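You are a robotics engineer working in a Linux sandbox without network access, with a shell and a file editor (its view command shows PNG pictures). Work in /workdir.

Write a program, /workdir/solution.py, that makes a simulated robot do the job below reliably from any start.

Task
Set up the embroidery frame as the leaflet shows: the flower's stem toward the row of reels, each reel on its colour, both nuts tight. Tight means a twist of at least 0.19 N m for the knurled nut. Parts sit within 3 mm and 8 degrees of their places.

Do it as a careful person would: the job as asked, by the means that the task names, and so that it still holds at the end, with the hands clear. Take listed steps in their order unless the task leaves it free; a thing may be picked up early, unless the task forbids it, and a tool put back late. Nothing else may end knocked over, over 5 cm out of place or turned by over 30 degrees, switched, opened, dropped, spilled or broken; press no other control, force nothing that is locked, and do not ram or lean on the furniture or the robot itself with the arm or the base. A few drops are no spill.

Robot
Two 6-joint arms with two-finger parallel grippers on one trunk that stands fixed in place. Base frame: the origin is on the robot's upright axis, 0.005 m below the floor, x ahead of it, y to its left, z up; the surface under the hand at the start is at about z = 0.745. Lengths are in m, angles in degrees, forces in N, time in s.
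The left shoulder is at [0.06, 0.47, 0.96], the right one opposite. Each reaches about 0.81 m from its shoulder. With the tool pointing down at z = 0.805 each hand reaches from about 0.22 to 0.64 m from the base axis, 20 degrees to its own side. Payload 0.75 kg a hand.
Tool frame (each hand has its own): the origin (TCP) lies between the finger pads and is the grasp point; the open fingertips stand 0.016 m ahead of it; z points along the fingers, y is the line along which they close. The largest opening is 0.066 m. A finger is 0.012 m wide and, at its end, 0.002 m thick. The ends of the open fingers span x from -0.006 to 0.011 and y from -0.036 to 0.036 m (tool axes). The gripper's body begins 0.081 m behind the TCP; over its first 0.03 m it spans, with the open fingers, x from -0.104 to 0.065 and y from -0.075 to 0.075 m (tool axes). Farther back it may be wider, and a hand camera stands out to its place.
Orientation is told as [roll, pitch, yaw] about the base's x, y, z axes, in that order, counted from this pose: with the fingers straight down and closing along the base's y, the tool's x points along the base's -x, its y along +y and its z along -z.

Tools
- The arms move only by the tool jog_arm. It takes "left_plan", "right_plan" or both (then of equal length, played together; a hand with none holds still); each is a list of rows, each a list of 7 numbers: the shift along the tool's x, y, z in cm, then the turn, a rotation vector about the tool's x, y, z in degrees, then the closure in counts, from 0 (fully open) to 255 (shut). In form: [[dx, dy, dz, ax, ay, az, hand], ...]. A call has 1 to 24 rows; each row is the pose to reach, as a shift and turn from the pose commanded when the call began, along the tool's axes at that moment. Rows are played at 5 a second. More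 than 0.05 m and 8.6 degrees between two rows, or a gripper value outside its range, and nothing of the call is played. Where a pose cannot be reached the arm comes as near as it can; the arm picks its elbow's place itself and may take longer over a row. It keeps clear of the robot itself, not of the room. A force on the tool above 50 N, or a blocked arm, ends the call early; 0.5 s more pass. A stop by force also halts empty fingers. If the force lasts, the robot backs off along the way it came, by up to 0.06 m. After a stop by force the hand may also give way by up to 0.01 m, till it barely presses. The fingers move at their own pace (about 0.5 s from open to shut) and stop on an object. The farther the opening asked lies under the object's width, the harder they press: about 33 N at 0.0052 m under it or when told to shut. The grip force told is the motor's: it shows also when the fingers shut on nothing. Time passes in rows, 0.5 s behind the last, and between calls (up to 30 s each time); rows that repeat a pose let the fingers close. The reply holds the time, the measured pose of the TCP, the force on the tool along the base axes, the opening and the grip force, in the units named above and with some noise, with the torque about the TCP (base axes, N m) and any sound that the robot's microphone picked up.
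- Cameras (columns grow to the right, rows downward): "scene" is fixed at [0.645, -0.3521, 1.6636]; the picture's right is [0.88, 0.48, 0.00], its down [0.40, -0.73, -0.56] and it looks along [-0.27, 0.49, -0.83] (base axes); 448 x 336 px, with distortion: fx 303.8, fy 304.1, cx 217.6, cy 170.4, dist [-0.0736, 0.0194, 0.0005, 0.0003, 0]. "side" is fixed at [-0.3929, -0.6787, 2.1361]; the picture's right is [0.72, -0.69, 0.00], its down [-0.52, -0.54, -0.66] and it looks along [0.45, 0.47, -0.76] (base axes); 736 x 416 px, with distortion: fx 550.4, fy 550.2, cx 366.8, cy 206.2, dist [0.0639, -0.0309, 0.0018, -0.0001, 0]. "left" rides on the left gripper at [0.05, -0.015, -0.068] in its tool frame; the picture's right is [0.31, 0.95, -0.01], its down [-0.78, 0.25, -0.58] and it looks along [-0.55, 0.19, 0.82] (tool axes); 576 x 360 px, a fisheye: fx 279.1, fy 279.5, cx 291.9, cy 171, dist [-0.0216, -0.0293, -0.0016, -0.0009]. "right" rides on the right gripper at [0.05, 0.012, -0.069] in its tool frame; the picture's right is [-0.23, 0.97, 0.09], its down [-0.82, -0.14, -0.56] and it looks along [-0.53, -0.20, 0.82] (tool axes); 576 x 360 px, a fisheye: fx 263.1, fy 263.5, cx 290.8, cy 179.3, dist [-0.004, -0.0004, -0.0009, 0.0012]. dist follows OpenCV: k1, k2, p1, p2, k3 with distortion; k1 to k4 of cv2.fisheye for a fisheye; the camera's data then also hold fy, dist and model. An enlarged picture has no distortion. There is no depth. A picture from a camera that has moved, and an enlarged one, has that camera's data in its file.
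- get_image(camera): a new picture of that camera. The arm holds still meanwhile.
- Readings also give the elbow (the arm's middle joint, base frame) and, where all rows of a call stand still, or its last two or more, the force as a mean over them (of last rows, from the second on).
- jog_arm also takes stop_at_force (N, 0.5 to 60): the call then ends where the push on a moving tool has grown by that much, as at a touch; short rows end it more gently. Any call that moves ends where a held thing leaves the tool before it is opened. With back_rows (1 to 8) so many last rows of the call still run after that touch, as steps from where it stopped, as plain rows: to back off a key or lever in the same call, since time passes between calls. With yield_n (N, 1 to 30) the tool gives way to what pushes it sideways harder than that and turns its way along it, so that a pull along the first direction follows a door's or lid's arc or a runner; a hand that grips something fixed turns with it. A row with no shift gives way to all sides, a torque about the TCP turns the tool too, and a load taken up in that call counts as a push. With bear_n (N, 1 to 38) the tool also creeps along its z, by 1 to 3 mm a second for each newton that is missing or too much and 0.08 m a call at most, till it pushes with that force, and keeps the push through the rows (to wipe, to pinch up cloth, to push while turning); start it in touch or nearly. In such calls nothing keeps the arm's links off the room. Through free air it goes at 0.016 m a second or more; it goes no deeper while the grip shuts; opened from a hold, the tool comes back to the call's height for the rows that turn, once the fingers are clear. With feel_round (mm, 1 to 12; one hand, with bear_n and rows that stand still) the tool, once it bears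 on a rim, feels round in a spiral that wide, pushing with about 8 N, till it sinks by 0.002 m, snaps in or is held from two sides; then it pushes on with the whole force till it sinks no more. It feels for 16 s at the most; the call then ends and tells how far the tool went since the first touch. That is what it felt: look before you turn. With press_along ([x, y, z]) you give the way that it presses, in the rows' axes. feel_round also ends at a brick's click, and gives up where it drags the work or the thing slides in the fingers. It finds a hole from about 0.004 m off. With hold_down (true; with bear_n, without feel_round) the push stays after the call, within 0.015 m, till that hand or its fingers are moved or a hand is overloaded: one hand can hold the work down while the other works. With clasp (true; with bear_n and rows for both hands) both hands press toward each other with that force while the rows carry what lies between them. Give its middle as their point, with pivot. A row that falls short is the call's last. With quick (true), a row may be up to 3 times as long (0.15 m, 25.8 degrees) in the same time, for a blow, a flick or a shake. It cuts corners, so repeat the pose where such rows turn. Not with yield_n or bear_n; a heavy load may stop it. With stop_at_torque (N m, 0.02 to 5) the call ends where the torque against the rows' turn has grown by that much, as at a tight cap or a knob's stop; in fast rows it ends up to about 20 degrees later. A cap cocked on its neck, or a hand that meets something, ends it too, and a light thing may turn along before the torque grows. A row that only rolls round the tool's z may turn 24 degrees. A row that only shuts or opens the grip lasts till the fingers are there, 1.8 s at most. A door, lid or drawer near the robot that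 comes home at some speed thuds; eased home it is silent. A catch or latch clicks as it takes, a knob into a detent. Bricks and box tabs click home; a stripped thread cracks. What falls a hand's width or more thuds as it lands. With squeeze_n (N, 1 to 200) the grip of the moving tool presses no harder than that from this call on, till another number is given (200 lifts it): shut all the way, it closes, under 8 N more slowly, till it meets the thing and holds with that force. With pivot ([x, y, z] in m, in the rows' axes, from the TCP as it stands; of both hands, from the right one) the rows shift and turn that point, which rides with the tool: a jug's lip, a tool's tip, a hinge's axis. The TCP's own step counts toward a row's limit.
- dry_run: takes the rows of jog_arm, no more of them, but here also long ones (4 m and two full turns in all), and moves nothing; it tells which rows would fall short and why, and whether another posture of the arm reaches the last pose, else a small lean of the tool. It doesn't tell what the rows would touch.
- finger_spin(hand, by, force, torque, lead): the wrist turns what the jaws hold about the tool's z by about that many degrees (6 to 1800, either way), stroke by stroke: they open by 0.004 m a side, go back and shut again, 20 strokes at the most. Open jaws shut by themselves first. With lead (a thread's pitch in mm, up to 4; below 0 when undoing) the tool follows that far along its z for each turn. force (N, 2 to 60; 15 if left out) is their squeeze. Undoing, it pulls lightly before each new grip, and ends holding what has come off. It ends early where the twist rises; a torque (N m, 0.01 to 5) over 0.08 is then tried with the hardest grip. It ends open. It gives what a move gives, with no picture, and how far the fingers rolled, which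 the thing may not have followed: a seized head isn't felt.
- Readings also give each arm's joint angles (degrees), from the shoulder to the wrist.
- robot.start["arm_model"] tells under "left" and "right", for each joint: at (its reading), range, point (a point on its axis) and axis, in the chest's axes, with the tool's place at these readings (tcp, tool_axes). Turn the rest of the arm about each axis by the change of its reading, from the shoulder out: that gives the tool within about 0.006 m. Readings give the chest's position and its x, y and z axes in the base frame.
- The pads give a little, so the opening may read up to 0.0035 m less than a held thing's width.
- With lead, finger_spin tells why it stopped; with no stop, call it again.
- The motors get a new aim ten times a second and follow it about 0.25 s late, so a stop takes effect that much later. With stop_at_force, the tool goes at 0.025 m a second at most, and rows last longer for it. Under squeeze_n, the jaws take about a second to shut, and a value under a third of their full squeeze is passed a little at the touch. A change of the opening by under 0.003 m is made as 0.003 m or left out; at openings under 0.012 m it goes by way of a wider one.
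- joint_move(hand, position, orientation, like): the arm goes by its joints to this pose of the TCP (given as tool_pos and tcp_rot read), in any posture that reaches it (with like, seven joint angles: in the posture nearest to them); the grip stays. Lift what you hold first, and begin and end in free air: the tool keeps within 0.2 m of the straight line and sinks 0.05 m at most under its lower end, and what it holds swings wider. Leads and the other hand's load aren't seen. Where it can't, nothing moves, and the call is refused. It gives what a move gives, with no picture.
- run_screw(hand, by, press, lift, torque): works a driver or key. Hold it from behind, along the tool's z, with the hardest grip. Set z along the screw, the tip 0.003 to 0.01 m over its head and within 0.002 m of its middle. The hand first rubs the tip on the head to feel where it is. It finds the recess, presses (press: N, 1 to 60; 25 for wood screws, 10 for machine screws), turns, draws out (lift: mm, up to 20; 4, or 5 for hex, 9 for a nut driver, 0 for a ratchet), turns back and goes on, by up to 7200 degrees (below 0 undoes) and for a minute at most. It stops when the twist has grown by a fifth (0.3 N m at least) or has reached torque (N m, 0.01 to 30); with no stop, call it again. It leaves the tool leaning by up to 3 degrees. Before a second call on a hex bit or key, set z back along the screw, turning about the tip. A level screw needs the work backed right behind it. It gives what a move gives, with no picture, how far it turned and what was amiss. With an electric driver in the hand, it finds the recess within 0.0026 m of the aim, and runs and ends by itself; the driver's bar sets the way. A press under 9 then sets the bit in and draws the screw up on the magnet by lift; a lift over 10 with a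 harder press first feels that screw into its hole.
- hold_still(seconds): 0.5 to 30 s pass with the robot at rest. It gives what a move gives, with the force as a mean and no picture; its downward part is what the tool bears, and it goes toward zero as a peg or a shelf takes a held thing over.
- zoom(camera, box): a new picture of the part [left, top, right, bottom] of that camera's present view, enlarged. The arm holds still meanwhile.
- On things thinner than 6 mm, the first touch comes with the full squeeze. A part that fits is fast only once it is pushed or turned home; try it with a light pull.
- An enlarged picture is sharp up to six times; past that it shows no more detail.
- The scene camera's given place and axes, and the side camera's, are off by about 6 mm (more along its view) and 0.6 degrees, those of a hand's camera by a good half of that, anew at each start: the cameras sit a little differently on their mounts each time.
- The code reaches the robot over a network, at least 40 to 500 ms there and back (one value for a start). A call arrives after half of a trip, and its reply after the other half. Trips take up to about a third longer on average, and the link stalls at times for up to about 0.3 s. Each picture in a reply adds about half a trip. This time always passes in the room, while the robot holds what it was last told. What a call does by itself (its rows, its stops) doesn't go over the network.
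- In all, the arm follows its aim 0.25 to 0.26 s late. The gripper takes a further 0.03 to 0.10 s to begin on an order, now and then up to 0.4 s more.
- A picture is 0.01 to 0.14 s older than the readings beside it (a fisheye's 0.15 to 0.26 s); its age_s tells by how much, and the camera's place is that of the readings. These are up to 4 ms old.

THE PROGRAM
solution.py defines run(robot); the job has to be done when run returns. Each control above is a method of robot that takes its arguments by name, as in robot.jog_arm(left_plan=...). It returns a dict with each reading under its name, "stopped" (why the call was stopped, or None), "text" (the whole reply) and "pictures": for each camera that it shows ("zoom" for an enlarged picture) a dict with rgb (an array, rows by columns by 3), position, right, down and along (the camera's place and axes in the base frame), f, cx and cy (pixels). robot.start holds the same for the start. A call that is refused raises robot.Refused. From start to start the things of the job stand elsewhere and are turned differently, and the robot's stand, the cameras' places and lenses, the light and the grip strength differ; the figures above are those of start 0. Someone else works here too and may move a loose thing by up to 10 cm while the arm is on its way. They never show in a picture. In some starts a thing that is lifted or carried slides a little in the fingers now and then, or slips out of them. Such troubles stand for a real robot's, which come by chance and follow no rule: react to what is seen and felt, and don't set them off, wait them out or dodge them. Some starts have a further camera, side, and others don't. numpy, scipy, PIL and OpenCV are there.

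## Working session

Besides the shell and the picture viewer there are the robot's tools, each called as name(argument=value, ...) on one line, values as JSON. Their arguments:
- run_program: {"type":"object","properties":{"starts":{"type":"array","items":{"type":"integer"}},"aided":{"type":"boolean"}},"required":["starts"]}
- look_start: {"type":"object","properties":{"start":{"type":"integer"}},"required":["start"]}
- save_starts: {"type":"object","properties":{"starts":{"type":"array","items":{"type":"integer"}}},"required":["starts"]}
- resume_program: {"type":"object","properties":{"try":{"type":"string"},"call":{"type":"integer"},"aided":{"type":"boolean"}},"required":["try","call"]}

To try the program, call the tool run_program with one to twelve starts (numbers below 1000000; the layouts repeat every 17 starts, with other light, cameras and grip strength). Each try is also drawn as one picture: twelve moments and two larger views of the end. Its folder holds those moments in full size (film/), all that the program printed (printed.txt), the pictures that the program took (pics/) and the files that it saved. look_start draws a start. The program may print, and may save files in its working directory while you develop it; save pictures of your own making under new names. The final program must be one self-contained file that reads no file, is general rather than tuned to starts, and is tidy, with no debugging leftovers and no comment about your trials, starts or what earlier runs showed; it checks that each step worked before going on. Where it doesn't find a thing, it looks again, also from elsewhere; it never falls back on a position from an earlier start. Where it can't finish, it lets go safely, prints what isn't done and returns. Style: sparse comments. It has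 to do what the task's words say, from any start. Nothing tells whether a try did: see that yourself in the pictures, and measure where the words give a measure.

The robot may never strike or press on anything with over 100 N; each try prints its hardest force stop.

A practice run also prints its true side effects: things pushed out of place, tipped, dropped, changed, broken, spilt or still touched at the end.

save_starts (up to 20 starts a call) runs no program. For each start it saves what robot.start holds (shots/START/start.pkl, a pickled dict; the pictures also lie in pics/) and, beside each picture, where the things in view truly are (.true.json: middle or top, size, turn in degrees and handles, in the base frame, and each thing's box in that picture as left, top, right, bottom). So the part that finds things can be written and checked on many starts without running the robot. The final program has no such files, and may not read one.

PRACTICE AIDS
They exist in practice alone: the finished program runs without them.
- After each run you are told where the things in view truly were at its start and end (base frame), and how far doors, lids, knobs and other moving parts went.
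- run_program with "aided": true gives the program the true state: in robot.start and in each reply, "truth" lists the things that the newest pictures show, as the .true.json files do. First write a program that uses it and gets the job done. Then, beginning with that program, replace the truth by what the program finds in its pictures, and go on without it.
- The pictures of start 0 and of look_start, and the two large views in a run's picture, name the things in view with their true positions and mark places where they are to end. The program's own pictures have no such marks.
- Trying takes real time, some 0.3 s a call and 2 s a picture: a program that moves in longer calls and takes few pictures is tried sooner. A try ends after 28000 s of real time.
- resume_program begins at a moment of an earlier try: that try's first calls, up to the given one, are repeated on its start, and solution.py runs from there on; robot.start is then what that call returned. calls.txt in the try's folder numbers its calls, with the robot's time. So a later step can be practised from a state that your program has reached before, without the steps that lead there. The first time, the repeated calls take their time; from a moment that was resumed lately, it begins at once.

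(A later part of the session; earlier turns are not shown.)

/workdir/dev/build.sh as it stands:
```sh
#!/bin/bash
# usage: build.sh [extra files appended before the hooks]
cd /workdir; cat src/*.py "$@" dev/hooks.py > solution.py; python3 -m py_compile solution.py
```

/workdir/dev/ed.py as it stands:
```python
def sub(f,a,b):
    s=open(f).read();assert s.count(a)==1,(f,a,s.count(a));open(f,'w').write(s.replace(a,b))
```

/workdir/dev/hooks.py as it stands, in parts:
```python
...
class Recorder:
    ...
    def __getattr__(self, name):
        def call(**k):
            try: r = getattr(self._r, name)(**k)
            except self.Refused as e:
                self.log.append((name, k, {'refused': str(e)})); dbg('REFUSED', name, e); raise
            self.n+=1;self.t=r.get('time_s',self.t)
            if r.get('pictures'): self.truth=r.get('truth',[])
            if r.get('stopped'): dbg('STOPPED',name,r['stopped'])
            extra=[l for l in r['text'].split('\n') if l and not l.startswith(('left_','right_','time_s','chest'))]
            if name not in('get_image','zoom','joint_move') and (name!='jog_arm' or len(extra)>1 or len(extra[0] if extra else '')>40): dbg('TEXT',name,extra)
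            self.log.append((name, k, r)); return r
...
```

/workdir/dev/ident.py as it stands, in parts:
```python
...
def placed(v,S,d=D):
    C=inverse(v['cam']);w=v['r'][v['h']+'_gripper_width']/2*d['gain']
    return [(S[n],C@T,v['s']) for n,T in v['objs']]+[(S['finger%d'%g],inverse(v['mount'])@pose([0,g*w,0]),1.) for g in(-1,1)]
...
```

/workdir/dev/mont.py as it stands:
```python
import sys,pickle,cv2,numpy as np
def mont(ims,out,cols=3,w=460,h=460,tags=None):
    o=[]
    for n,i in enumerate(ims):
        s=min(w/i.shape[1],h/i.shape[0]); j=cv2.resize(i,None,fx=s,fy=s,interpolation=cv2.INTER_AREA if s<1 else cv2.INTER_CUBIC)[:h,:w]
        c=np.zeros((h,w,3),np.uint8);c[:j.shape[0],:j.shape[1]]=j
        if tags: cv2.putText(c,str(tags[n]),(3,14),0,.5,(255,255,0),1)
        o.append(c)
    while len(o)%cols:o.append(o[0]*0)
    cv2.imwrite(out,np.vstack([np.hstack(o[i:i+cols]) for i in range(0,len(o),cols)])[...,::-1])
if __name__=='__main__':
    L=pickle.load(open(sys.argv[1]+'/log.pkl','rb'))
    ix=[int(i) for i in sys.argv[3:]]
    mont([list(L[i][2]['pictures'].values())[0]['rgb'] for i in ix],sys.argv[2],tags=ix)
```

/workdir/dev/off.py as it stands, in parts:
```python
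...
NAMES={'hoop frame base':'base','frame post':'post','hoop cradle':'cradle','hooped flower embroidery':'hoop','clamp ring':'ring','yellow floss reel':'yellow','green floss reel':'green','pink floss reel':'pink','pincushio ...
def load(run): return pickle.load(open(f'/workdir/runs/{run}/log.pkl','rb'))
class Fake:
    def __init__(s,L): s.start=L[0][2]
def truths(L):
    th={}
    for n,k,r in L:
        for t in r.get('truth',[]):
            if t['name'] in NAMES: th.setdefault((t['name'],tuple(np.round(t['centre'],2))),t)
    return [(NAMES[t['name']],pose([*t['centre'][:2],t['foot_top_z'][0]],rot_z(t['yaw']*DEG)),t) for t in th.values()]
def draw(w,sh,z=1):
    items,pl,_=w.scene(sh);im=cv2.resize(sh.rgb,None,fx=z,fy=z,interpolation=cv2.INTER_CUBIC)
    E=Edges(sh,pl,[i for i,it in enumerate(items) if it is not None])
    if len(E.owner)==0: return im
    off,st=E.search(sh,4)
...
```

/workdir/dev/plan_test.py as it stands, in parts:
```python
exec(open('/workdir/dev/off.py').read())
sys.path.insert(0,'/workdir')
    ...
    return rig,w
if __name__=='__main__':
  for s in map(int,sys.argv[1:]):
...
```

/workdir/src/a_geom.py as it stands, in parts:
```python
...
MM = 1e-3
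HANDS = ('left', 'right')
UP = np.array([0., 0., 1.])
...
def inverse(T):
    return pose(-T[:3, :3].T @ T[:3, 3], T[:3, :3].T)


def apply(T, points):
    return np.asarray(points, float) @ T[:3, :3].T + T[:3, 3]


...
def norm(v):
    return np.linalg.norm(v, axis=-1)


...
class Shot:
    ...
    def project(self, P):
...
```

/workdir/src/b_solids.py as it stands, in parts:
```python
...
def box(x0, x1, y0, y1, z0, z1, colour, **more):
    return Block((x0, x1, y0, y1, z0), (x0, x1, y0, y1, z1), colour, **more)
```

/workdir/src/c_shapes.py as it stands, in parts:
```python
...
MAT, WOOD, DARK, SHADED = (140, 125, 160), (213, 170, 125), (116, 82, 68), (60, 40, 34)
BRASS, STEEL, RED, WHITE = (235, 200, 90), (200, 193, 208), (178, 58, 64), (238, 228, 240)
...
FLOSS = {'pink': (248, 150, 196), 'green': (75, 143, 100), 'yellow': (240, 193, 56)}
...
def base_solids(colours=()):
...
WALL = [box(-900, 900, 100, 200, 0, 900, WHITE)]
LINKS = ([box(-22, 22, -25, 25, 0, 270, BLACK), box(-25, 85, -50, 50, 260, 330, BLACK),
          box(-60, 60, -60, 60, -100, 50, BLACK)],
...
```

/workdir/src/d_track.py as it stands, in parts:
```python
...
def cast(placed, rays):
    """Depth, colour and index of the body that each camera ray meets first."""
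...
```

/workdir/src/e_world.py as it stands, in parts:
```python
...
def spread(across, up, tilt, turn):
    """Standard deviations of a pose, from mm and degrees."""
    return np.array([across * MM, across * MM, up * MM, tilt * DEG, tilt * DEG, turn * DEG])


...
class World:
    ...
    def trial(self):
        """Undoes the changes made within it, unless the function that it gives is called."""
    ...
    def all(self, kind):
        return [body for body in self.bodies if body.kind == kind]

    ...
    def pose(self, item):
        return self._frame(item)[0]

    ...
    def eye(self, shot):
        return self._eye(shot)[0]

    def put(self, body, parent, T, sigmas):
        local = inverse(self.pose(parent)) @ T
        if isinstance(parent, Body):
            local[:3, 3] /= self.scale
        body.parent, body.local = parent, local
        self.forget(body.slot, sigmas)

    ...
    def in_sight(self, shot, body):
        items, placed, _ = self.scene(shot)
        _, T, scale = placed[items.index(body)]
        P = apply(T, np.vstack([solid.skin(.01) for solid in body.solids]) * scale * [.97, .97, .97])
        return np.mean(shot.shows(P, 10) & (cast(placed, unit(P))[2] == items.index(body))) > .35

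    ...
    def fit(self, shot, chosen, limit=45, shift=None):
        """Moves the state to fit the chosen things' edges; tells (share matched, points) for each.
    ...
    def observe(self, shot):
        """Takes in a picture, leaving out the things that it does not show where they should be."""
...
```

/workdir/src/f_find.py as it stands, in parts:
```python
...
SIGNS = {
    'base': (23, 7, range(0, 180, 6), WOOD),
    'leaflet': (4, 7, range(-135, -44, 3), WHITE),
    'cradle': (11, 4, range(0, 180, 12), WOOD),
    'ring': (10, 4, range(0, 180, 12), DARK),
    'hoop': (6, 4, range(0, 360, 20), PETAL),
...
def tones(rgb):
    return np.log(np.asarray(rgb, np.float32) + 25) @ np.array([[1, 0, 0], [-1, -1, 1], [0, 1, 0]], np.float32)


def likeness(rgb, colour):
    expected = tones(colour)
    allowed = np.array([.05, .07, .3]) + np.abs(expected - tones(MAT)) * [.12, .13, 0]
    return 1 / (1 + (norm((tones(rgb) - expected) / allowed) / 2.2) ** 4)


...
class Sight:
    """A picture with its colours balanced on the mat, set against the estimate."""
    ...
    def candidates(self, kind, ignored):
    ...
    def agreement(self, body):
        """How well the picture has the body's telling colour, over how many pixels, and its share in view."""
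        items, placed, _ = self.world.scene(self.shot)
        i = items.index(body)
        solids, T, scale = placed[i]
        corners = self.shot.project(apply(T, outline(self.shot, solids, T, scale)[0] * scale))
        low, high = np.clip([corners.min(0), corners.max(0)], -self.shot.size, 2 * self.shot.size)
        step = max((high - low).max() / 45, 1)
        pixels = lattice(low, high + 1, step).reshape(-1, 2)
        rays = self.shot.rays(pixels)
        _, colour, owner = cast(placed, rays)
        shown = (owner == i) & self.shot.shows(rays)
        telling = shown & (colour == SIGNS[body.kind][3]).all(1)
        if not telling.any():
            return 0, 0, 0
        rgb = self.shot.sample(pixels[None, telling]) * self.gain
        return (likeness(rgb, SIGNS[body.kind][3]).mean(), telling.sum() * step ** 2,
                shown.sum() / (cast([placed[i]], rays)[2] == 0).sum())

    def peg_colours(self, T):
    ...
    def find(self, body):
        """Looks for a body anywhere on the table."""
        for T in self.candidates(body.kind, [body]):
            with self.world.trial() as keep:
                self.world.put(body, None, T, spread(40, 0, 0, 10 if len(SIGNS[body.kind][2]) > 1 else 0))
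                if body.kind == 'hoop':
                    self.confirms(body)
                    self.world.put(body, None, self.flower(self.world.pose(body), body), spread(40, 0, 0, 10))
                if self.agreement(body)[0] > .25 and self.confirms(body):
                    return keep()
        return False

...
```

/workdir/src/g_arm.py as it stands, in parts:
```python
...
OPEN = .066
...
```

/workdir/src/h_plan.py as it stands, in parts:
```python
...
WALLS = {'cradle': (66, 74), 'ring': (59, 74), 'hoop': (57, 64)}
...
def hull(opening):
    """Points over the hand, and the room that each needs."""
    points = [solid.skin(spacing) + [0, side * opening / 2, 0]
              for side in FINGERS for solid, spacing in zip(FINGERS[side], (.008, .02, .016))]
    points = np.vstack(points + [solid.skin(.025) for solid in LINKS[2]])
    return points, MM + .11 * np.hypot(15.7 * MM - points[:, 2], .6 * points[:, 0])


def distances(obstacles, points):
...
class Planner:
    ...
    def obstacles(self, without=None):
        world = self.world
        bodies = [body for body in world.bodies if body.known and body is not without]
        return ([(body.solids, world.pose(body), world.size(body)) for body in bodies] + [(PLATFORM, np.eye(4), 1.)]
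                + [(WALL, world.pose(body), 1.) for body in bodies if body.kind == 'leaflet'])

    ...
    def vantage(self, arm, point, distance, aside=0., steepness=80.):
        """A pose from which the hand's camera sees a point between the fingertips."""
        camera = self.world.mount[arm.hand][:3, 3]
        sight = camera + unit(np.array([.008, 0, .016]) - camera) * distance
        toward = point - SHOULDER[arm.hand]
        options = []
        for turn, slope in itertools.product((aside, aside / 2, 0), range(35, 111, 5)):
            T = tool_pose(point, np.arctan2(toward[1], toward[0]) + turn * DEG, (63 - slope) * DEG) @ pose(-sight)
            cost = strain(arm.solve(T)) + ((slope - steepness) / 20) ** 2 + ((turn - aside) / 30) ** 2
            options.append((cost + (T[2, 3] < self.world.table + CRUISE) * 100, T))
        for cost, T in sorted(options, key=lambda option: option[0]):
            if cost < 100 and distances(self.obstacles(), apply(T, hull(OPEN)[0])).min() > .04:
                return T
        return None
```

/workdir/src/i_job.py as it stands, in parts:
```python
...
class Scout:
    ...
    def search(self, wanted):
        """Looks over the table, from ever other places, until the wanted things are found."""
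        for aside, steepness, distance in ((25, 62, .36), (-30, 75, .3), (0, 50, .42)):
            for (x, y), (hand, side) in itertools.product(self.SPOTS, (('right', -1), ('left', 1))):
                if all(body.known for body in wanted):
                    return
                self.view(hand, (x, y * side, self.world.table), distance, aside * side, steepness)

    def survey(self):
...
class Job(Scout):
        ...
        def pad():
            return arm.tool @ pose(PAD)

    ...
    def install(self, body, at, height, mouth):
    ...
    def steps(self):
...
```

```bash
cd /workdir && for s in 2 10 11; do echo == $s; grep -v "moved" runs/009_start$s/dbg.txt | cut -c1-150 | grep -v " see " | head -40; done
```

```text
== 2
[3 7s] TEXT jog_arm ["left joints allow a turn about the tool's z of: [100.0, -240.0]"]
[4 9s] TEXT jog_arm ["left joints allow a turn about the tool's z of: [100.0, -250.0]"]
[5 14s] TEXT jog_arm ["right joints allow a turn about the tool's z of: [250.0, -100.0]"]
[6 15s] TEXT jog_arm ["right joints allow a turn about the tool's z of: [250.0, -100.0]"]
[7 15s]   anchor side True
[7 15s]   found leaflet 
[8 15s]   anchor scene True
[9 21s] TEXT jog_arm ["left joints allow a turn about the tool's z of: [180.0, -160.0]"]
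[10 21s]   anchor left True
[10 21s]   found ring ring err [ 0.2 -1.2 -0.4] tilt 0.0/0 yaw 142.1/-38.0 true [0.725, 0.225, 0.742]
[10 21s]   found hoop hoop err [-0.3 -0.  -0.7] tilt 0.0/0 yaw -173.6/-171.0 true [0.461, -0.249, 0.745]
[10 21s]   found post post err [0.6 0.6 0. ] tilt 0.0/0 true [0.293, -0.093, 0.76]
[11 28s] TEXT jog_arm ["left joints allow a turn about the tool's z of: [150.0, -190.0]"]
[12 28s]   found cradle cradle err [ 0.7  0.4 -0.6] tilt 0.0/0 yaw 83.9/-96.0 true [0.377, 0.298, 0.747]
[13 34s] TEXT jog_arm ["left joints allow a turn about the tool's z of: [200.0, -140.0]"]
[15 40s] TEXT jog_arm ["left joints allow a turn about the tool's z of: [230.0, -110.0]"]
[16 40s]   found pink pink err [-1.2  0.9 -0.5] tilt 0.0/0 true [0.34, -0.237, 0.755]
[17 46s] TEXT jog_arm ["left joints allow a turn about the tool's z of: [110.0, -230.0]"]
[18 48s] TEXT jog_arm ["left joints allow a turn about the tool's z of: [100.0, -250.0]"]
[19 53s] TEXT jog_arm ["right joints allow a turn about the tool's z of: [160.0, -180.0]"]
[20 53s]   anchor right True
[20 53s]   found yellow yellow err [-1.3  1.3 -0.5] tilt 0.0/0 true [0.45, -0.446, 0.755]
[21 57s] TEXT jog_arm ["right joints allow a turn about the tool's z of: [190.0, -150.0]"]
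[22 57s]   found nut nut err [-0.4  0.6 -0.2] tilt 0.0/0 true [0.27, -0.36, 0.744]
[22 57s]   found nut nut err [-1.1  0.8 -0.2] tilt 0.0/0 true [0.364, -0.399, 0.744]
[23 63s] TEXT jog_arm ["right joints allow a turn about the tool's z of: [140.0, -200.0]"]
[25 67s] TEXT jog_arm ["right joints allow a turn about the tool's z of: [110.0, -230.0]"]
[27 72s] TEXT jog_arm ["right joints allow a turn about the tool's z of: [120.0, -220.0]"]
[28 72s]   found green green err [ 0.3 -0.  -0.5] tilt 0.0/0 true [0.254, -0.276, 0.755]
[28 72s]   found post post err [0.7 0.5 0. ] tilt 0.0/0 true [0.206, -0.373, 0.76]
[29 78s] TEXT jog_arm ["right joints allow a turn about the tool's z of: [240.0, -100.0]"]
[30 79s] TEXT jog_arm ["right joints allow a turn about the tool's z of: [250.0, -100.0]"]
[31 85s] TEXT jog_arm ["left joints allow a turn about the tool's z of: [210.0, -130.0]"]
[32 86s] TEXT jog_arm ["left joints allow a turn about the tool's z of: [220.0, -120.0]"]
[34 92s] TEXT jog_arm ["left joints allow a turn about the tool's z of: [100.0, -240.0]"]
[35 94s] TEXT jog_arm ["left joints allow a turn about the tool's z of: [100.0, -250.0]"]
[36 99s] TEXT jog_arm ["right joints allow a turn about the tool's z of: [130.0, -210.0]"]
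[37 100s] TEXT jog_arm ["right joints allow a turn about the tool's z of: [130.0, -210.0]"]
[39 106s] TEXT jog_arm ["right joints allow a turn about the tool's z of: [240.0, -100.0]"]
[40 107s] TEXT jog_arm ["right joints allow a turn about the tool's z of: [250.0, -100.0]"]
== 10
[3 8s] TEXT jog_arm ["right joints allow a turn about the tool's z of: [240.0, -100.0]"]
[4 9s] TEXT jog_arm ["right joints allow a turn about the tool's z of: [250.0, -100.0]"]
[5 15s] TEXT jog_arm ["left joints allow a turn about the tool's z of: [100.0, -240.0]"]
[6 17s] TEXT jog_arm ["left joints allow a turn about the tool's z of: [100.0, -250.0]"]
[7 17s]   anchor side True
[8 17s]   anchor scene False
[9 24s] TEXT jog_arm ["left joints allow a turn about the tool's z of: [180.0, -160.0]"]
[10 24s]   anchor left True
[10 24s]   found ring ring err [ 1.8  1.2 -0. ] tilt 0.0/0 yaw 47.8/48.0 true [0.543, 0.224, 0.751]
[10 24s]   found pink pink err [-1.4 -1.5 -0.4] tilt 0.0/0 true [0.384, -0.337, 0.765]
[11 32s] TEXT jog_arm ["left joints allow a turn about the tool's z of: [160.0, -180.0]"]
[13 39s] TEXT jog_arm ["left joints allow a turn about the tool's z of: [200.0, -140.0]"]
[15 47s] TEXT jog_arm ["left joints allow a turn about the tool's z of: [200.0, -140.0]"]
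[17 55s] TEXT jog_arm ["left joints allow a turn about the tool's z of: [100.0, -240.0]"]
[18 57s] TEXT jog_arm ["left joints allow a turn about the tool's z of: [90.0, -250.0]"]
[19 62s] TEXT jog_arm ["right joints allow a turn about the tool's z of: [160.0, -180.0]"]
[20 62s]   anchor right True
[20 62s]   found hoop hoop err [-0.9  0.7  0.3] tilt 0.0/0 yaw -45.0/-46.0 true [0.52, -0.36, 0.754]
[20 62s]   found cushion cushion err [0.5 0.2 0.1] tilt 0.0/0 true [0.402, -0.278, 0.764]
[20 62s]   found post post err [ 0.4  1.8 -0.3] tilt 0.0/0 true [0.39, -0.446, 0.771]
[20 62s]   found nut nut err [ 0.4  1.7 -0.2] tilt 0.0/0 true [0.387, -0.514, 0.754]
[20 62s]   found nut nut err [-0.7  2.4 -0.2] tilt 0.0/0 true [0.455, -0.492, 0.754]
[21 68s] TEXT jog_arm ["right joints allow a turn about the tool's z of: [190.0, -150.0]"]
[23 75s] TEXT jog_arm ["right joints allow a turn about the tool's z of: [140.0, -200.0]"]
[24 75s]   found leaflet 
[25 80s] TEXT jog_arm ["right joints allow a turn about the tool's z of: [110.0, -230.0]"]
[27 85s] TEXT jog_arm ["right joints allow a turn about the tool's z of: [120.0, -220.0]"]
[29 92s] TEXT jog_arm ["right joints allow a turn about the tool's z of: [240.0, -100.0]"]
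[30 93s] TEXT jog_arm ["right joints allow a turn about the tool's z of: [250.0, -100.0]"]
[31 99s] TEXT jog_arm ["left joints allow a turn about the tool's z of: [210.0, -130.0]"]
[32 101s] TEXT jog_arm ["left joints allow a turn about the tool's z of: [220.0, -120.0]"]
[33 101s]   found cradle cradle err [-1.   0.3  0.3] tilt 0.0/0 yaw 102.5/-78.0 true [0.306, 0.207, 0.756]
[34 108s] TEXT jog_arm ["left joints allow a turn about the tool's z of: [100.0, -240.0]"]
[35 110s] TEXT jog_arm ["left joints allow a turn about the tool's z of: [90.0, -250.0]"]
[36 115s] TEXT jog_arm ["right joints allow a turn about the tool's z of: [140.0, -210.0]"]
[37 117s] TEXT jog_arm ["right joints allow a turn about the tool's z of: [130.0, -210.0]"]
[38 117s]   found yellow yellow err [-0.2  0.3 -0.2] tilt 0.0/0 true [0.545, -0.117, 0.765]
[39 123s] TEXT jog_arm ["right joints allow a turn about the tool's z of: [240.0, -100.0]"]
[40 125s] TEXT jog_arm ["right joints allow a turn about the tool's z of: [250.0, -100.0]"]
[41 130s] TEXT jog_arm ["left joints allow a turn about the tool's z of: [210.0, -140.0]"]
== 11
[3 7s] TEXT jog_arm ["right joints allow a turn about the tool's z of: [240.0, -100.0]"]
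[4 8s] TEXT jog_arm ["right joints allow a turn about the tool's z of: [250.0, -100.0]"]
[5 14s] TEXT jog_arm ["left joints allow a turn about the tool's z of: [110.0, -230.0]"]
[6 16s] TEXT jog_arm ["left joints allow a turn about the tool's z of: [100.0, -250.0]"]
[7 16s]   anchor side True
[7 16s]   found leaflet 
[8 16s]   anchor scene False
[9 22s] TEXT jog_arm ["left joints allow a turn about the tool's z of: [180.0, -160.0]"]
[10 22s]   anchor left True
[10 22s]   found ring ring err [ 1.  -0.4  0.3] tilt 0.0/0 yaw 109.2/109.0 true [0.559, 0.218, 0.737]
[10 22s]   found hoop hoop err [ 0.5 -1.   0.3] tilt 0.0/0 yaw -84.2/-85.0 true [0.6, -0.316, 0.74]
[10 22s]   found cushion cushion err [ 2.4 -1.5 -0.7] tilt 0.0/0 true [0.634, -0.223, 0.751]
[10 22s]   found pink pink err [ 0.  -0.7  0.1] tilt 0.0/0 true [0.414, -0.312, 0.751]
[11 30s] TEXT jog_arm ["left joints allow a turn about the tool's z of: [150.0, -190.0]"]
[12 30s]   found cradle cradle err [ 1.3 -0.3 -0.6] tilt 0.0/0 yaw 97.1/-83.0 true [0.362, 0.163, 0.743]
[13 35s] TEXT jog_arm ["left joints allow a turn about the tool's z of: [200.0, -150.0]"]
[15 41s] TEXT jog_arm ["left joints allow a turn about the tool's z of: [200.0, -140.0]"]
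[16 41s]   found green green err [-0.4  0.1  0.1] tilt 0.0/0 true [0.479, -0.337, 0.751]
[17 48s] TEXT jog_arm ["left joints allow a turn about the tool's z of: [100.0, -240.0]"]
[18 50s] TEXT jog_arm ["left joints allow a turn about the tool's z of: [90.0, -250.0]"]
[19 54s] TEXT jog_arm ["right joints allow a turn about the tool's z of: [160.0, -180.0]"]
[20 54s]   anchor right True
[20 54s]   found yellow yellow err [ 0.4 -0.3  0.1] tilt 0.0/0 true [0.43, -0.418, 0.751]
[20 54s]   found post post err [ 0.4 -1.4  0. ] tilt 0.0/0 true [0.52, -0.526, 0.757]
[20 54s]   found nut nut err [ 0.4 -0.6 -0.3] tilt 0.0/0 true [0.567, -0.489, 0.74]
[20 54s]   found nut nut err [ 0.5 -0.5 -0.3] tilt 0.0/0 true [0.646, -0.488, 0.74]
[21 58s] TEXT jog_arm ["right joints allow a turn about the tool's z of: [190.0, -150.0]"]
[22 58s]   found post post err [ 0.1 -0.4  0. ] tilt 0.0/0 true [0.39, -0.531, 0.757]
[23 63s] TEXT jog_arm ["right joints allow a turn about the tool's z of: [150.0, -190.0]"]
[25 67s] TEXT jog_arm ["right joints allow a turn about the tool's z of: [110.0, -230.0]"]
[26 67s] === MARK end
```

View /workdir/start0/pics/000_scene.png

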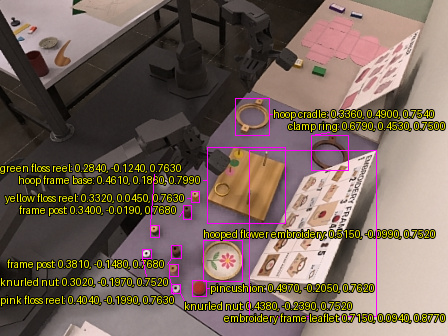

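```bash
cd /workdir && python3 - <<'E'
import sys;sys.path.insert(0,'dev')
from ed import sub
sub('dev/hooks.py',"if l and not l.startswith(('left_','right_','time_s','chest'))]","if l and not l.startswith(('left_','right_','time_s','chest')) and 'joints allow' not in l]")
sub('dev/hooks.py',"(name!='jog_arm' or len(extra)>1 or len(extra[0] if extra else '')>40)","(name!='jog_arm' or extra)")
sub('dev/off.py',"def load(run): return pickle.load(open(f'/workdir/runs/{run}/log.pkl','rb'))","""def load(run):
    L=pickle.load(open(f'/workdir/runs/{run}/log.pkl','rb'))
    for l in L:
        for p in l[2].get('pictures',{}).values():
            if p['rgb'].ndim<3: p['rgb']=cv2.imdecode(p['rgb'],1)
    return L
def snaps(run): return pickle.load(open(f'/workdir/runs/{run}/snap.pkl','rb'))
def world_of(blob):
    d=pickle.loads(blob);w=World();w.__dict__.update(d['w'])
    for b,(p,l) in zip(w.bodies,d['b']): b.parent,b.local=w.bodies[p] if isinstance(p,int) else p,l
    w.base.solids=base_solids(w.pegs);return w
def shot_of(L,i):
    c,p=list(L[i][2]['pictures'].items())[0];return Shot(L[i][1]['camera'],p)""")
E
for s in 2 10; do echo == $s; grep "found" runs/009_start$s/dbg.txt | cut -c1-150 | tail -4; done; grep found runs/009_start12/dbg.txt | cut -c1-120
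```

```text
== 2
[22 57s]   found nut nut err [-1.1  0.8 -0.2] tilt 0.0/0 true [0.364, -0.399, 0.744]
[28 72s]   found green green err [ 0.3 -0.  -0.5] tilt 0.0/0 true [0.254, -0.276, 0.755]
[28 72s]   found post post err [0.7 0.5 0. ] tilt 0.0/0 true [0.206, -0.373, 0.76]
[93 248s]   found cushion cushion err [ 0.3  0.7 -0.3] tilt 0.0/0 true [0.427, -0.391, 0.754]
== 10
[33 101s]   found cradle cradle err [-1.   0.3  0.3] tilt 0.0/0 yaw 102.5/-78.0 true [0.306, 0.207, 0.756]
[38 117s]   found yellow yellow err [-0.2  0.3 -0.2] tilt 0.0/0 true [0.545, -0.117, 0.765]
[87 267s]   found post post err [ 0.3 -0.  -0.4] tilt 0.0/0 true [0.265, -0.34, 0.771]
[150 472s]   found green green err [-0.  -0.8 -0.2] tilt 0.0/0 true [0.35, -0.276, 0.765]
[7 16s]   found leaflet 
[10 23s]   found cradle cradle err [ 0.5 -1.3  0.2] tilt 0.0/0 yaw 97.4/-83.0 true [0.434, 0.348, 0.754]
[10 23s]   found ring ring err [ 0.8 -1.1  0.8] tilt 0.0/0 yaw 84.7/84.0 true [0.533, -0.218, 0.748]
[10 23s]   found hoop hoop err [ 0.8 -0.9 -0.1] tilt 0.0/0 yaw -7.0/-7.0 true [0.713, 0.37, 0.752]
[16 40s]   found pink pink err [ 2.8 -0.7  0.3] tilt 0.0/0 true [0.422, -0.236, 0.763]
[16 40s]   found post post err [ 2.3 -1.2  0.5] tilt 0.0/0 true [0.343, -0.183, 0.769]
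[16 40s]   found nut nut err [ 1.8 -0.1  0.4] tilt 0.0/0 true [0.431, -0.139, 0.751]
[20 54s]   found yellow yellow err [5.3 1.1 0.3] tilt 0.0/0 true [0.583, -0.377, 0.763]
[22 58s]   found cushion cushion err [ 3.6 -1.   0.5] tilt 0.0/0 true [0.371, -0.358, 0.762]
[22 58s]   found post post err [ 2.8 -1.5  0.5] tilt 0.0/0 true [0.31, -0.242, 0.769]
[22 58s]   found nut nut err [ 2.9 -1.1  0.4] tilt 0.0/0 true [0.362, -0.287, 0.751]
[28 73s]   found green green err [ 3.2 -0.5  0.3] tilt 0.0/0 true [0.457, -0.379, 0.763]
```

```bash
cd /workdir && cat > dev/find_test.py <<'E'
exec(open('/workdir/dev/off.py').read())
def diag(run,kinds=None,verbose=True):
    L=load(run);S=snaps(run);TR=truths(L);out=[]
    for (tag,i),blob in S.items():
        if tag!='pic' or L[i][1]['camera'] not in HANDS or i>40: continue
        w=world_of(blob);sh=shot_of(L,i)
        if sh.camera not in w.anchored: continue
        w.observe(sh)
        tb=[T for k,T,t in TR if k=='base'][0];M=w.pose(w.base)@inverse(tb)
        M=pose(M[:3,3]*0+w.pose(w.base)[:3,3]-tb[:3,3])
        for k,T,t in TR:
            if k in('base','leaflet') or (kinds and k not in kinds): continue
            T=M@T
            bs=w.all(k);kn=[b for b in bs if b.known and norm(w.pose(b)[:2,3]-T[:2,3])<.02];b=kn[0] if kn else [b for b in bs if not b.known][0]
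            with w.trial():
                w.put(b,None,T,spread(1,0,0,0))
                if not w.in_sight(sh,b): continue
                rng=norm(w.eye(sh)[:3,3]-T[:3,3]);px=sh.project(apply(inverse(w.eye(sh)),T[:3,3]+[0,0,.015]))
                if rng>.42: continue
                b.local=None;s=Sight(w,sh)
                c=list(s.candidates(k,[b]));d=[norm(x[:2,3]-T[:2,3]) for x in c]
                res='nocand'
                if c and min(d)<.015:
                    j=int(np.argmin(d));w.put(b,None,c[j],spread(40,0,0,10 if k in WALLS else 0))
                    a0=s.agreement(b)[0];slack=2.5*SIGNS[k][1]*MM
                    sc=w.fit(sh,[b],slack*sh.focal[0]/rng).get(b,(0,0));a=s.agreement(b)
                    ok=a0>.25 and sc[0]>=.5 and sc[1]>=14 and a[0]>.5 and a[1]>30 and a[2]>.55
                    res=f"{'OK ' if ok else 'bad'} rank {j} d {min(d)/MM:.0f} a0 {a0:.2f} edge {sc[0]:.2f}/{sc[1]} like {a[0]:.2f} area {a[1]:.0f} view {a[2]:.2f}"
                if verbose and not res.startswith('OK'): print(run,i,sh.camera,k,f'range {rng:.2f}',px.round(),res)
                x,y=px.astype(int);out.append((k,res,np.pad(sh.rgb,((50,50),(50,50),(0,0)))[y:y+100,x:x+100],f'{i} {k}'))
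    return out
if __name__=='__main__':
    o=[x for r in sys.argv[1:] for x in diag(r)]
    print(sum(x[1].startswith('OK') for x in o),len(o))
    bad=[x for x in o if not x[1].startswith('OK')][:48]
    mont([x[2] for x in bad],'/workdir/pics/bad.png',8,180,180,[x[3] for x in bad])
E
export OMP_NUM_THREADS=1 OPENBLAS_NUM_THREADS=1; time python3 dev/find_test.py 009_start2 009_start10 009_start11 009_start12
```

```text
009_start2 14 left cradle range 0.39 [311. -18.] bad rank 0 d 1 a0 0.91 edge 0.76/89 like 0.93 area 1814 view 0.41
009_start2 16 left hoop range 0.40 [113. 107.] bad rank 0 d 1 a0 0.51 edge 0.65/86 like 0.46 area 265 view 0.58
009_start2 22 right post range 0.40 [294.  17.] bad rank 1 d 2 a0 0.31 edge 0.39/29 like 0.34 area 228 view 1.00
009_start2 22 right green range 0.38 [302.  93.] bad rank 0 d 1 a0 0.00 edge 0.71/21 like 0.00 area 0 view 0.00
009_start2 24 right cushion range 0.40 [167.  75.] bad rank 0 d 4 a0 0.48 edge 0.60/21 like 0.49 area 511 view 1.00
009_start2 26 right hoop range 0.41 [ 98. 157.] bad rank 0 d 5 a0 0.49 edge 0.70/129 like 0.35 area 256 view 1.00
009_start2 38 right cushion range 0.34 [181.  79.] bad rank 0 d 4 a0 0.47 edge 0.69/21 like 0.48 area 756 view 1.00
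009_start2 38 right nut range 0.34 [152.  36.] bad rank 0 d 1 a0 0.73 edge 0.49/21 like 0.73 area 206 view 1.00
009_start10 16 left cushion range 0.41 [184. 160.] bad rank 0 d 10 a0 0.16 edge 0.14/12 like 0.16 area 357 view 0.88
009_start10 22 right post range 0.40 [277.  49.] bad rank 1 d 2 a0 0.32 edge 0.57/30 like 0.35 area 257 view 1.00
009_start10 22 right green range 0.41 [253. 121.] bad rank 0 d 0 a0 0.11 edge 0.70/23 like 0.11 area 78 view 1.00
009_start10 26 right post range 0.39 [82. 80.] bad rank 4 d 2 a0 0.29 edge 0.69/32 like 0.33 area 167 view 1.00
009_start10 26 right cradle range 0.40 [523.  86.] nocand
009_start10 26 right green range 0.37 [140. 127.] bad rank 0 d 1 a0 0.38 edge 0.73/34 like 0.38 area 293 view 1.00
009_start10 26 right cushion range 0.39 [153. 160.] bad rank 0 d 5 a0 0.44 edge 0.61/18 like 0.48 area 442 view 0.91
009_start10 28 right post range 0.34 [242.  98.] bad rank 2 d 1 a0 0.42 edge 0.63/32 like 0.42 area 330 view 1.00
009_start10 28 right green range 0.37 [302. 156.] bad rank 2 d 1 a0 0.34 edge 0.63/31 like 0.35 area 217 view 1.00
009_start10 28 right cushion range 0.40 [303. 187.] bad rank 0 d 5 a0 0.48 edge 0.57/22 like 0.49 area 520 view 1.00
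009_start10 38 right post range 0.37 [142.  65.] bad rank 3 d 2 a0 0.42 edge 0.59/30 like 0.48 area 241 view 1.00
009_start11 16 left cradle range 0.33 [500.   4.] nocand
009_start11 24 right pink range 0.38 [215.  33.] bad rank 0 d 1 a0 0.41 edge 0.79/26 like 0.44 area 68 view 1.00
009_start11 24 right green range 0.39 [198.  84.] bad rank 0 d 2 a0 0.43 edge 0.72/24 like 0.43 area 109 view 1.00
009_start12 24 right green range 0.40 [184.  73.] bad rank 0 d 3 a0 0.31 edge 0.67/29 like 0.31 area 200 view 1.00
009_start12 24 right pink range 0.36 [286.  22.] bad rank 0 d 3 a0 0.12 edge 0.80/28 like 0.17 area 29 view 1.00
009_start12 24 right cushion range 0.39 [182.   7.] bad rank 0 d 9 a0 0.53 edge 0.69/13 like 0.63 area 606 view 0.73
009_start12 28 right pink range 0.40 [338. 183.] nocand
50 76Traceback (most recent call last):
  File "/workdir/dev/find_test.py", line 36, in <module>
    mont([x[2] for x in bad],'/workdir/pics/bad.png',8,180,180,[x[3] for x in bad])
    ~~~~^^^^^^^^^^^^^^^^^^^^^^^^^^^^^^^^^^^^^^^^^^^^^^^^^^^^^^^^^^^^^^^^^^^^^^^^^^^
  File "/workdir/dev/mont.py", line 5, in mont
    s=min(w/i.shape[1],h/i.shape[0]); j=cv2.resize(i,None,fx=s,fy=s,interpolation=cv2.INTER_AREA if s<1 else cv2.INTER_CUBIC)[:h,:w]
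                       ~^~~~~~~~~~~
ZeroDivisionError: division by zero

real	0m17.917s
user	0m17.074s
sys	0m0.680s
```

View /workdir/pics/bad.png

```text
The path /workdir/pics/bad.png does not exist. Please provide a valid path.
```

```bash
cd /workdir && sed -i 's/x,y=px.astype(int);/x,y=np.clip(px,0,sh.size-1).astype(int);/' dev/find_test.py && export OMP_NUM_THREADS=1 OPENBLAS_NUM_THREADS=1; python3 dev/find_test.py 009_start2 009_start10 009_start11 009_start12 | tail -1
```

```text
50 76
```

View /workdir/pics/bad.png

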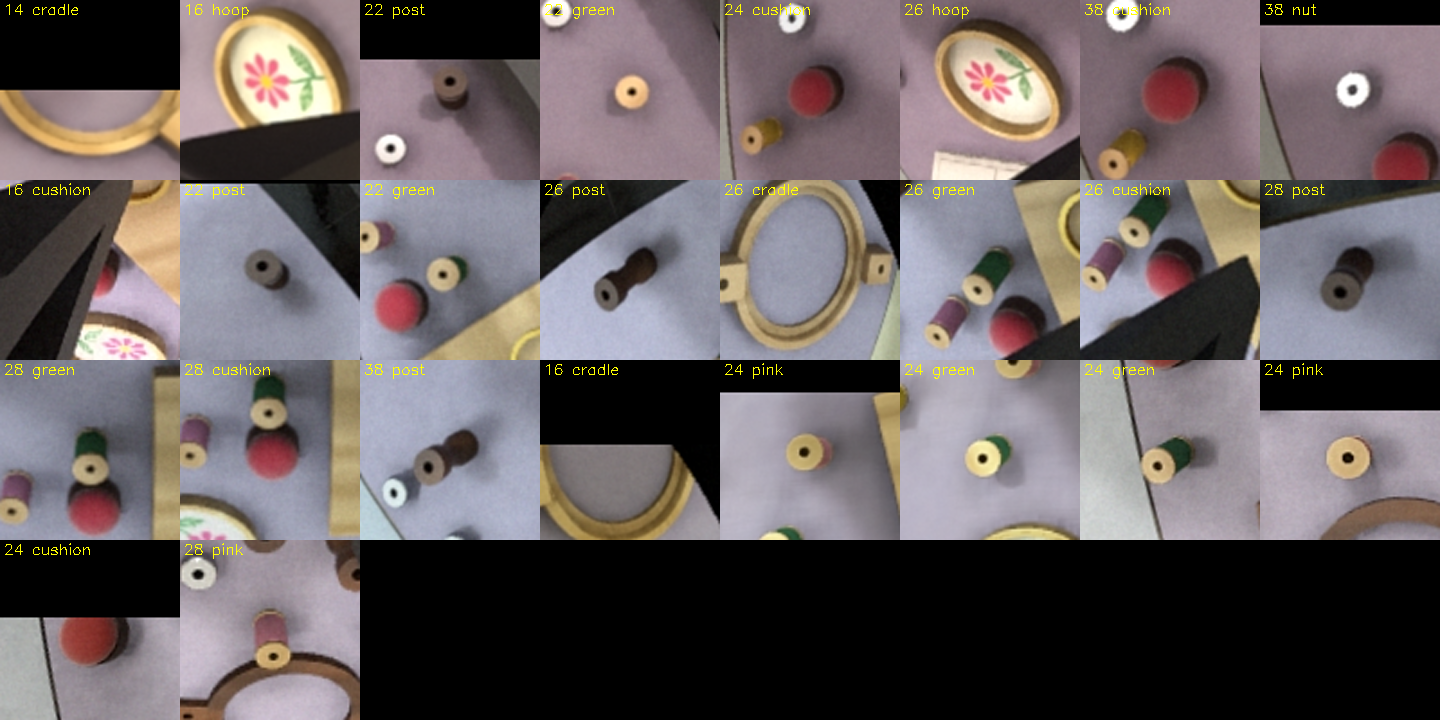

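```bash
cd /workdir && cat > dev/tone_test.py <<'E'
exec(open('/workdir/dev/find_test.py').read().split("if __name__")[0])
_l=likeness;rec=[]
def likeness(rgb,colour):
    if np.ndim(rgb)==3 and rgb.shape[0]==1: rec.append((tuple(np.round(colour)),rgb.shape[1],np.median(tones(rgb)[0],0)-tones(colour),tones(colour)))
    return _l(rgb,colour)
K={tuple(np.round(v[3])):k for k,v in SIGNS.items()}
for r in sys.argv[1:]:
    rec.clear();diag(r,verbose=False)
    print(r,{k:np.round(MAT/v) for k,v in world_of(list(snaps(r).values())[-1]).gain.items() if k in HANDS})
    for c,k in K.items():
        a=np.array([x[2] for x in rec[1::2] if x[0]==c and x[1]>60])
        if len(a): print('  ',k,len(a),tones(c),'mean',a.mean(0),'sd',a.std(0))
E
export OMP_NUM_THREADS=1 OPENBLAS_NUM_THREADS=1; python3 dev/tone_test.py 009_start2 009_start10 009_start11 009_start12
```

```text
009_start2 {'left': array([163., 141., 147.]), 'right': array([142., 120., 130.])}
   cradle 3 [ 0.2  -0.26  5.27] mean [-0.03  0.02 -0.16] sd [0.01 0.02 0.04]
   post 4 [ 0.28 -0.14  4.67] mean [-0.09  0.11  0.01] sd [0.05 0.05 0.06]
   hoop 4 [0.49 0.22 5.04] mean [-0.17 -0.05  0.17] sd [0.07 0.06 0.09]
   cushion 2 [0.89 0.07 4.42] mean [-0.19  0.11 -0.17] sd [0.   0.   0.01]
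   nut 6 [0.03 0.07 5.38] mean [-0.04  0.04  0.08] sd [0.02 0.04 0.11]
   pink 4 [0.4  0.21 4.63] mean [-0.04 -0.    0.01] sd [0.04 0.03 0.12]
   green 1 [-0.44 -0.25  4.6 ] mean [ 0.27  0.05 -0.02] sd [0. 0. 0.]
   yellow 1 [ 0.18 -0.84  4.83] mean [-0.    0.29 -0.19] sd [0. 0. 0.]
009_start10 {'left': array([167., 152., 169.]), 'right': array([152., 154., 171.])}
   cradle 1 [ 0.2  -0.26  5.27] mean [ 0.    0.16 -0.33] sd [0. 0. 0.]
   post 5 [ 0.28 -0.14  4.67] mean [-0.1   0.2  -0.06] sd [0.03 0.01 0.1 ]
   hoop 2 [0.49 0.22 5.04] mean [-0.09  0.06  0.06] sd [0.   0.   0.01]
   cushion 5 [0.89 0.07 4.42] mean [-0.23  0.12 -0.13] sd [0.24 0.02 0.09]
   nut 2 [0.03 0.07 5.38] mean [ 0.03  0.07 -0.01] sd [0. 0. 0.]
   pink 3 [0.4  0.21 4.63] mean [-0.06 -0.01 -0.28] sd [0.02 0.04 0.12]
   green 3 [-0.44 -0.25  4.6 ] mean [ 0.28  0.11 -0.36] sd [0.1  0.03 0.05]
   yellow 1 [ 0.18 -0.84  4.83] mean [ 0.03  0.39 -0.01] sd [0. 0. 0.]
009_start11 {'left': array([150., 143., 148.]), 'right': array([137., 131., 143.])}
   cradle 1 [ 0.2  -0.26  5.27] mean [-0.01  0.04 -0.09] sd [0. 0. 0.]
   post 1 [ 0.28 -0.14  4.67] mean [-0.08  0.06 -0.06] sd [0. 0. 0.]
   pink 2 [0.4  0.21 4.63] mean [-0.05 -0.09 -0.09] sd [0.04 0.05 0.04]
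   green 1 [-0.44 -0.25  4.6 ] mean [ 0.3   0.09 -0.03] sd [0. 0. 0.]
   yellow 1 [ 0.18 -0.84  4.83] mean [ 0.    0.21 -0.09] sd [0. 0. 0.]
009_start12 {'left': array([207., 196., 205.]), 'right': array([176., 166., 177.])}
   cradle 1 [ 0.2  -0.26  5.27] mean [ 0.01  0.12 -0.3 ] sd [0. 0. 0.]
   post 7 [ 0.28 -0.14  4.67] mean [-0.04  0.14 -0.13] sd [0.02 0.03 0.05]
   cushion 3 [0.89 0.07 4.42] mean [-0.21 -0.02 -0.13] sd [0.01 0.01 0.05]
   nut 5 [0.03 0.07 5.38] mean [ 0.02  0.06 -0.18] sd [0.   0.01 0.03]
   pink 1 [0.4  0.21 4.63] mean [ 0.02  0.03 -0.12] sd [0. 0. 0.]
   green 1 [-0.44 -0.25  4.6 ] mean [ 0.24  0.13 -0.38] sd [0. 0. 0.]
```

```bash
cd /workdir && python3 - <<'E'
import json,glob
for s in range(17):
    d={}
    for f in glob.glob(f'shots/{s}/pics/*.true.json'):
        j=json.load(open(f))
        for t in (j if isinstance(j,list) else j.get('things',j.get('objects'))):
            d[(t['name'],round(t['centre'][0],2),round(t['centre'][1],2))]=t
    print(s,[(k[0][:10],k[1],k[2],t['yaw']) for k,t in d.items() if 'leaflet' in k[0] or 'base' in k[0] or (t['foot_top_z'][1]>.9 and abs(k[2])<.9 and k[1]<1)])
E
```

```text
0 [('hoop frame', 0.46, 0.19, -85.0), ('embroidery', 0.71, 0.09, -93.0)]
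1 [('hoop frame', 0.49, 0.04, -119.0)]
2 [('hoop frame', 0.48, -0.01, -108.0), ('embroidery', 0.68, -0.22, -100.0)]
3 [('hoop frame', 0.44, 0.09, -82.0), ('embroidery', 0.72, 0.02, -81.0)]
4 [('hoop frame', 0.43, 0.05, -79.0), ('embroidery', 0.7, -0.06, -88.0)]
5 [('hoop frame', 0.41, 0.07, 172.0), ('embroidery', 0.73, -0.06, -90.0)]
6 [('hoop frame', 0.42, 0.2, -75.0), ('embroidery', 0.73, 0.14, -82.0)]
7 [('hoop frame', 0.47, 0.04, -102.0), ('embroidery', 0.72, -0.06, -96.0)]
8 [('hoop frame', 0.46, 0.06, -99.0), ('embroidery', 0.74, -0.07, -90.0)]
9 [('hoop frame', 0.38, 0.1, -84.0), ('embroidery', 0.68, 0.08, -78.0)]
10 [('hoop frame', 0.39, -0.11, -90.0), ('embroidery', 0.69, -0.17, -86.0)]
11 [('hoop frame', 0.45, -0.12, -78.0)]
12 [('hoop frame', 0.47, 0.05, 174.0)]
13 [('hoop frame', 0.45, 0.18, -97.0), ('embroidery', 0.71, 0.03, -95.0)]
14 [('hoop frame', 0.41, 0.17, -89.0), ('embroidery', 0.65, 0.06, -89.0)]
15 [('hoop frame', 0.41, 0.02, 104.0)]
16 [('hoop frame', 0.4, 0.06, -85.0), ('embroidery', 0.66, -0.06, -87.0)]
```

```bash
cd /workdir && python3 - <<'E'
import sys;sys.path.insert(0,'dev')
from ed import sub
sub('src/f_find.py','''    expected = tones(colour)
    allowed = np.array([.05, .07, .3]) + np.abs(expected - tones(MAT)) * [.12, .13, 0]
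    return 1 / (1 + (norm((tones(rgb) - expected) / allowed) / 2.2) ** 4)
''','''    """How well pixels have a colour, from 0 to 1. Small things come out paler than they are."""
    miss, hue = tones(rgb) - tones(colour), (tones(colour) - tones(MAT)) * [1, 1, 0]
    miss = miss - np.clip(miss @ hue / (hue @ hue + 1e-6), -.35, 0)[..., None] * hue
    return 1 / (1 + (norm(miss / ([.05, .07, .3] + .12 * np.abs(hue))) / 2.2) ** 4)
''')
sub('src/f_find.py','''        return (likeness(rgb, SIGNS[body.kind][3]).mean(), telling.sum() * step ** 2,
                shown.sum() / (cast([placed[i]], rays)[2] == 0).sum())
''','''        like = {kind: likeness(rgb, SIGNS[kind][3]).mean() for kind in (FLOSS if body.kind in FLOSS else [body.kind])}
        return (2 * like[body.kind] - sum(like.values()), telling.sum() * step ** 2,
                shown.sum() / (cast([placed[i]], rays)[2] == 0).sum())
''')
sub('src/f_find.py','''            with self.world.trial() as keep:
                self.world.put(body, None, T, spread(40, 0, 0, 10 if''','''            if body.kind == 'leaflet' and abs(T[1, 3] - self.world.pose(self.world.base)[1, 3]) > .4:
                continue
            with self.world.trial() as keep:
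                self.world.put(body, None, T, spread(40, 0, 0, 10 if''')
sub('src/h_plan.py','''            if cost < 100 and distances(self.obstacles(), apply(T, hull(OPEN)[0])).min() > .04:''','''            if cost < 100 and distances(obstacles, apply(T, hull(OPEN)[0])).min() > .04:''')
sub('src/h_plan.py','''        for cost, T in sorted(options, key=lambda option: option[0]):
''','''        obstacles = self.obstacles() + [(BACK, pose(UP * self.world.table), 1.)]
        for cost, T in sorted(options, key=lambda option: option[0]):
''')
sub('src/c_shapes.py','''LINKS = (''','''BACK = [box(610, 900, -900, 900, 0, 270, WHITE)]
LINKS = (''')
sub('src/i_job.py',"for (x, y), (hand, side) in itertools.product(self.SPOTS, (('right', -1), ('left', 1))):","for (hand, side), (x, y) in itertools.product((('right', -1), ('left', 1)), self.SPOTS):")
E
export OMP_NUM_THREADS=1 OPENBLAS_NUM_THREADS=1; python3 dev/find_test.py 009_start2 009_start10 009_start11 009_start12
cat > dev/x_all.py <<'E'
def run(robot):
    job=Job(robot);job.survey()
    for s in job.steps(): job.install(*s)
E
dev/build.sh dev/x_all.py
```

```text
009_start2 14 left cradle range 0.39 [311. -18.] bad rank 0 d 1 a0 0.97 edge 0.76/89 like 0.98 area 1814 view 0.41
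009_start2 22 right post range 0.40 [294.  17.] bad rank 1 d 2 a0 0.81 edge 0.39/29 like 0.86 area 228 view 1.00
009_start2 22 right green range 0.38 [302.  93.] bad rank 0 d 1 a0 0.00 edge 0.71/21 like 0.00 area 0 view 0.00
009_start2 26 right hoop range 0.41 [ 98. 157.] bad rank 0 d 5 a0 0.64 edge 0.70/129 like 0.46 area 256 view 1.00
009_start2 38 right nut range 0.34 [152.  36.] bad rank 0 d 1 a0 0.70 edge 0.49/21 like 0.70 area 206 view 1.00
009_start10 16 left cushion range 0.41 [184. 160.] bad rank 0 d 10 a0 0.41 edge 0.14/12 like 0.41 area 357 view 0.88
009_start10 22 right green range 0.41 [253. 121.] bad rank 0 d 0 a0 0.29 edge 0.70/23 like 0.27 area 78 view 1.00
009_start10 26 right cradle range 0.40 [523.  86.] nocand
009_start11 16 left cradle range 0.33 [500.   4.] nocand
009_start11 24 right pink range 0.38 [215.  33.] bad rank 0 d 1 a0 0.34 edge 0.79/26 like 0.41 area 68 view 1.00
009_start12 24 right pink range 0.36 [286.  22.] bad rank 0 d 3 a0 -0.19 edge 0.80/28 like -0.01 area 29 view 1.00
009_start12 24 right cushion range 0.39 [182.   7.] bad rank 0 d 9 a0 0.75 edge 0.69/13 like 0.89 area 606 view 0.73
009_start12 28 right pink range 0.40 [338. 183.] nocand
63 76
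```

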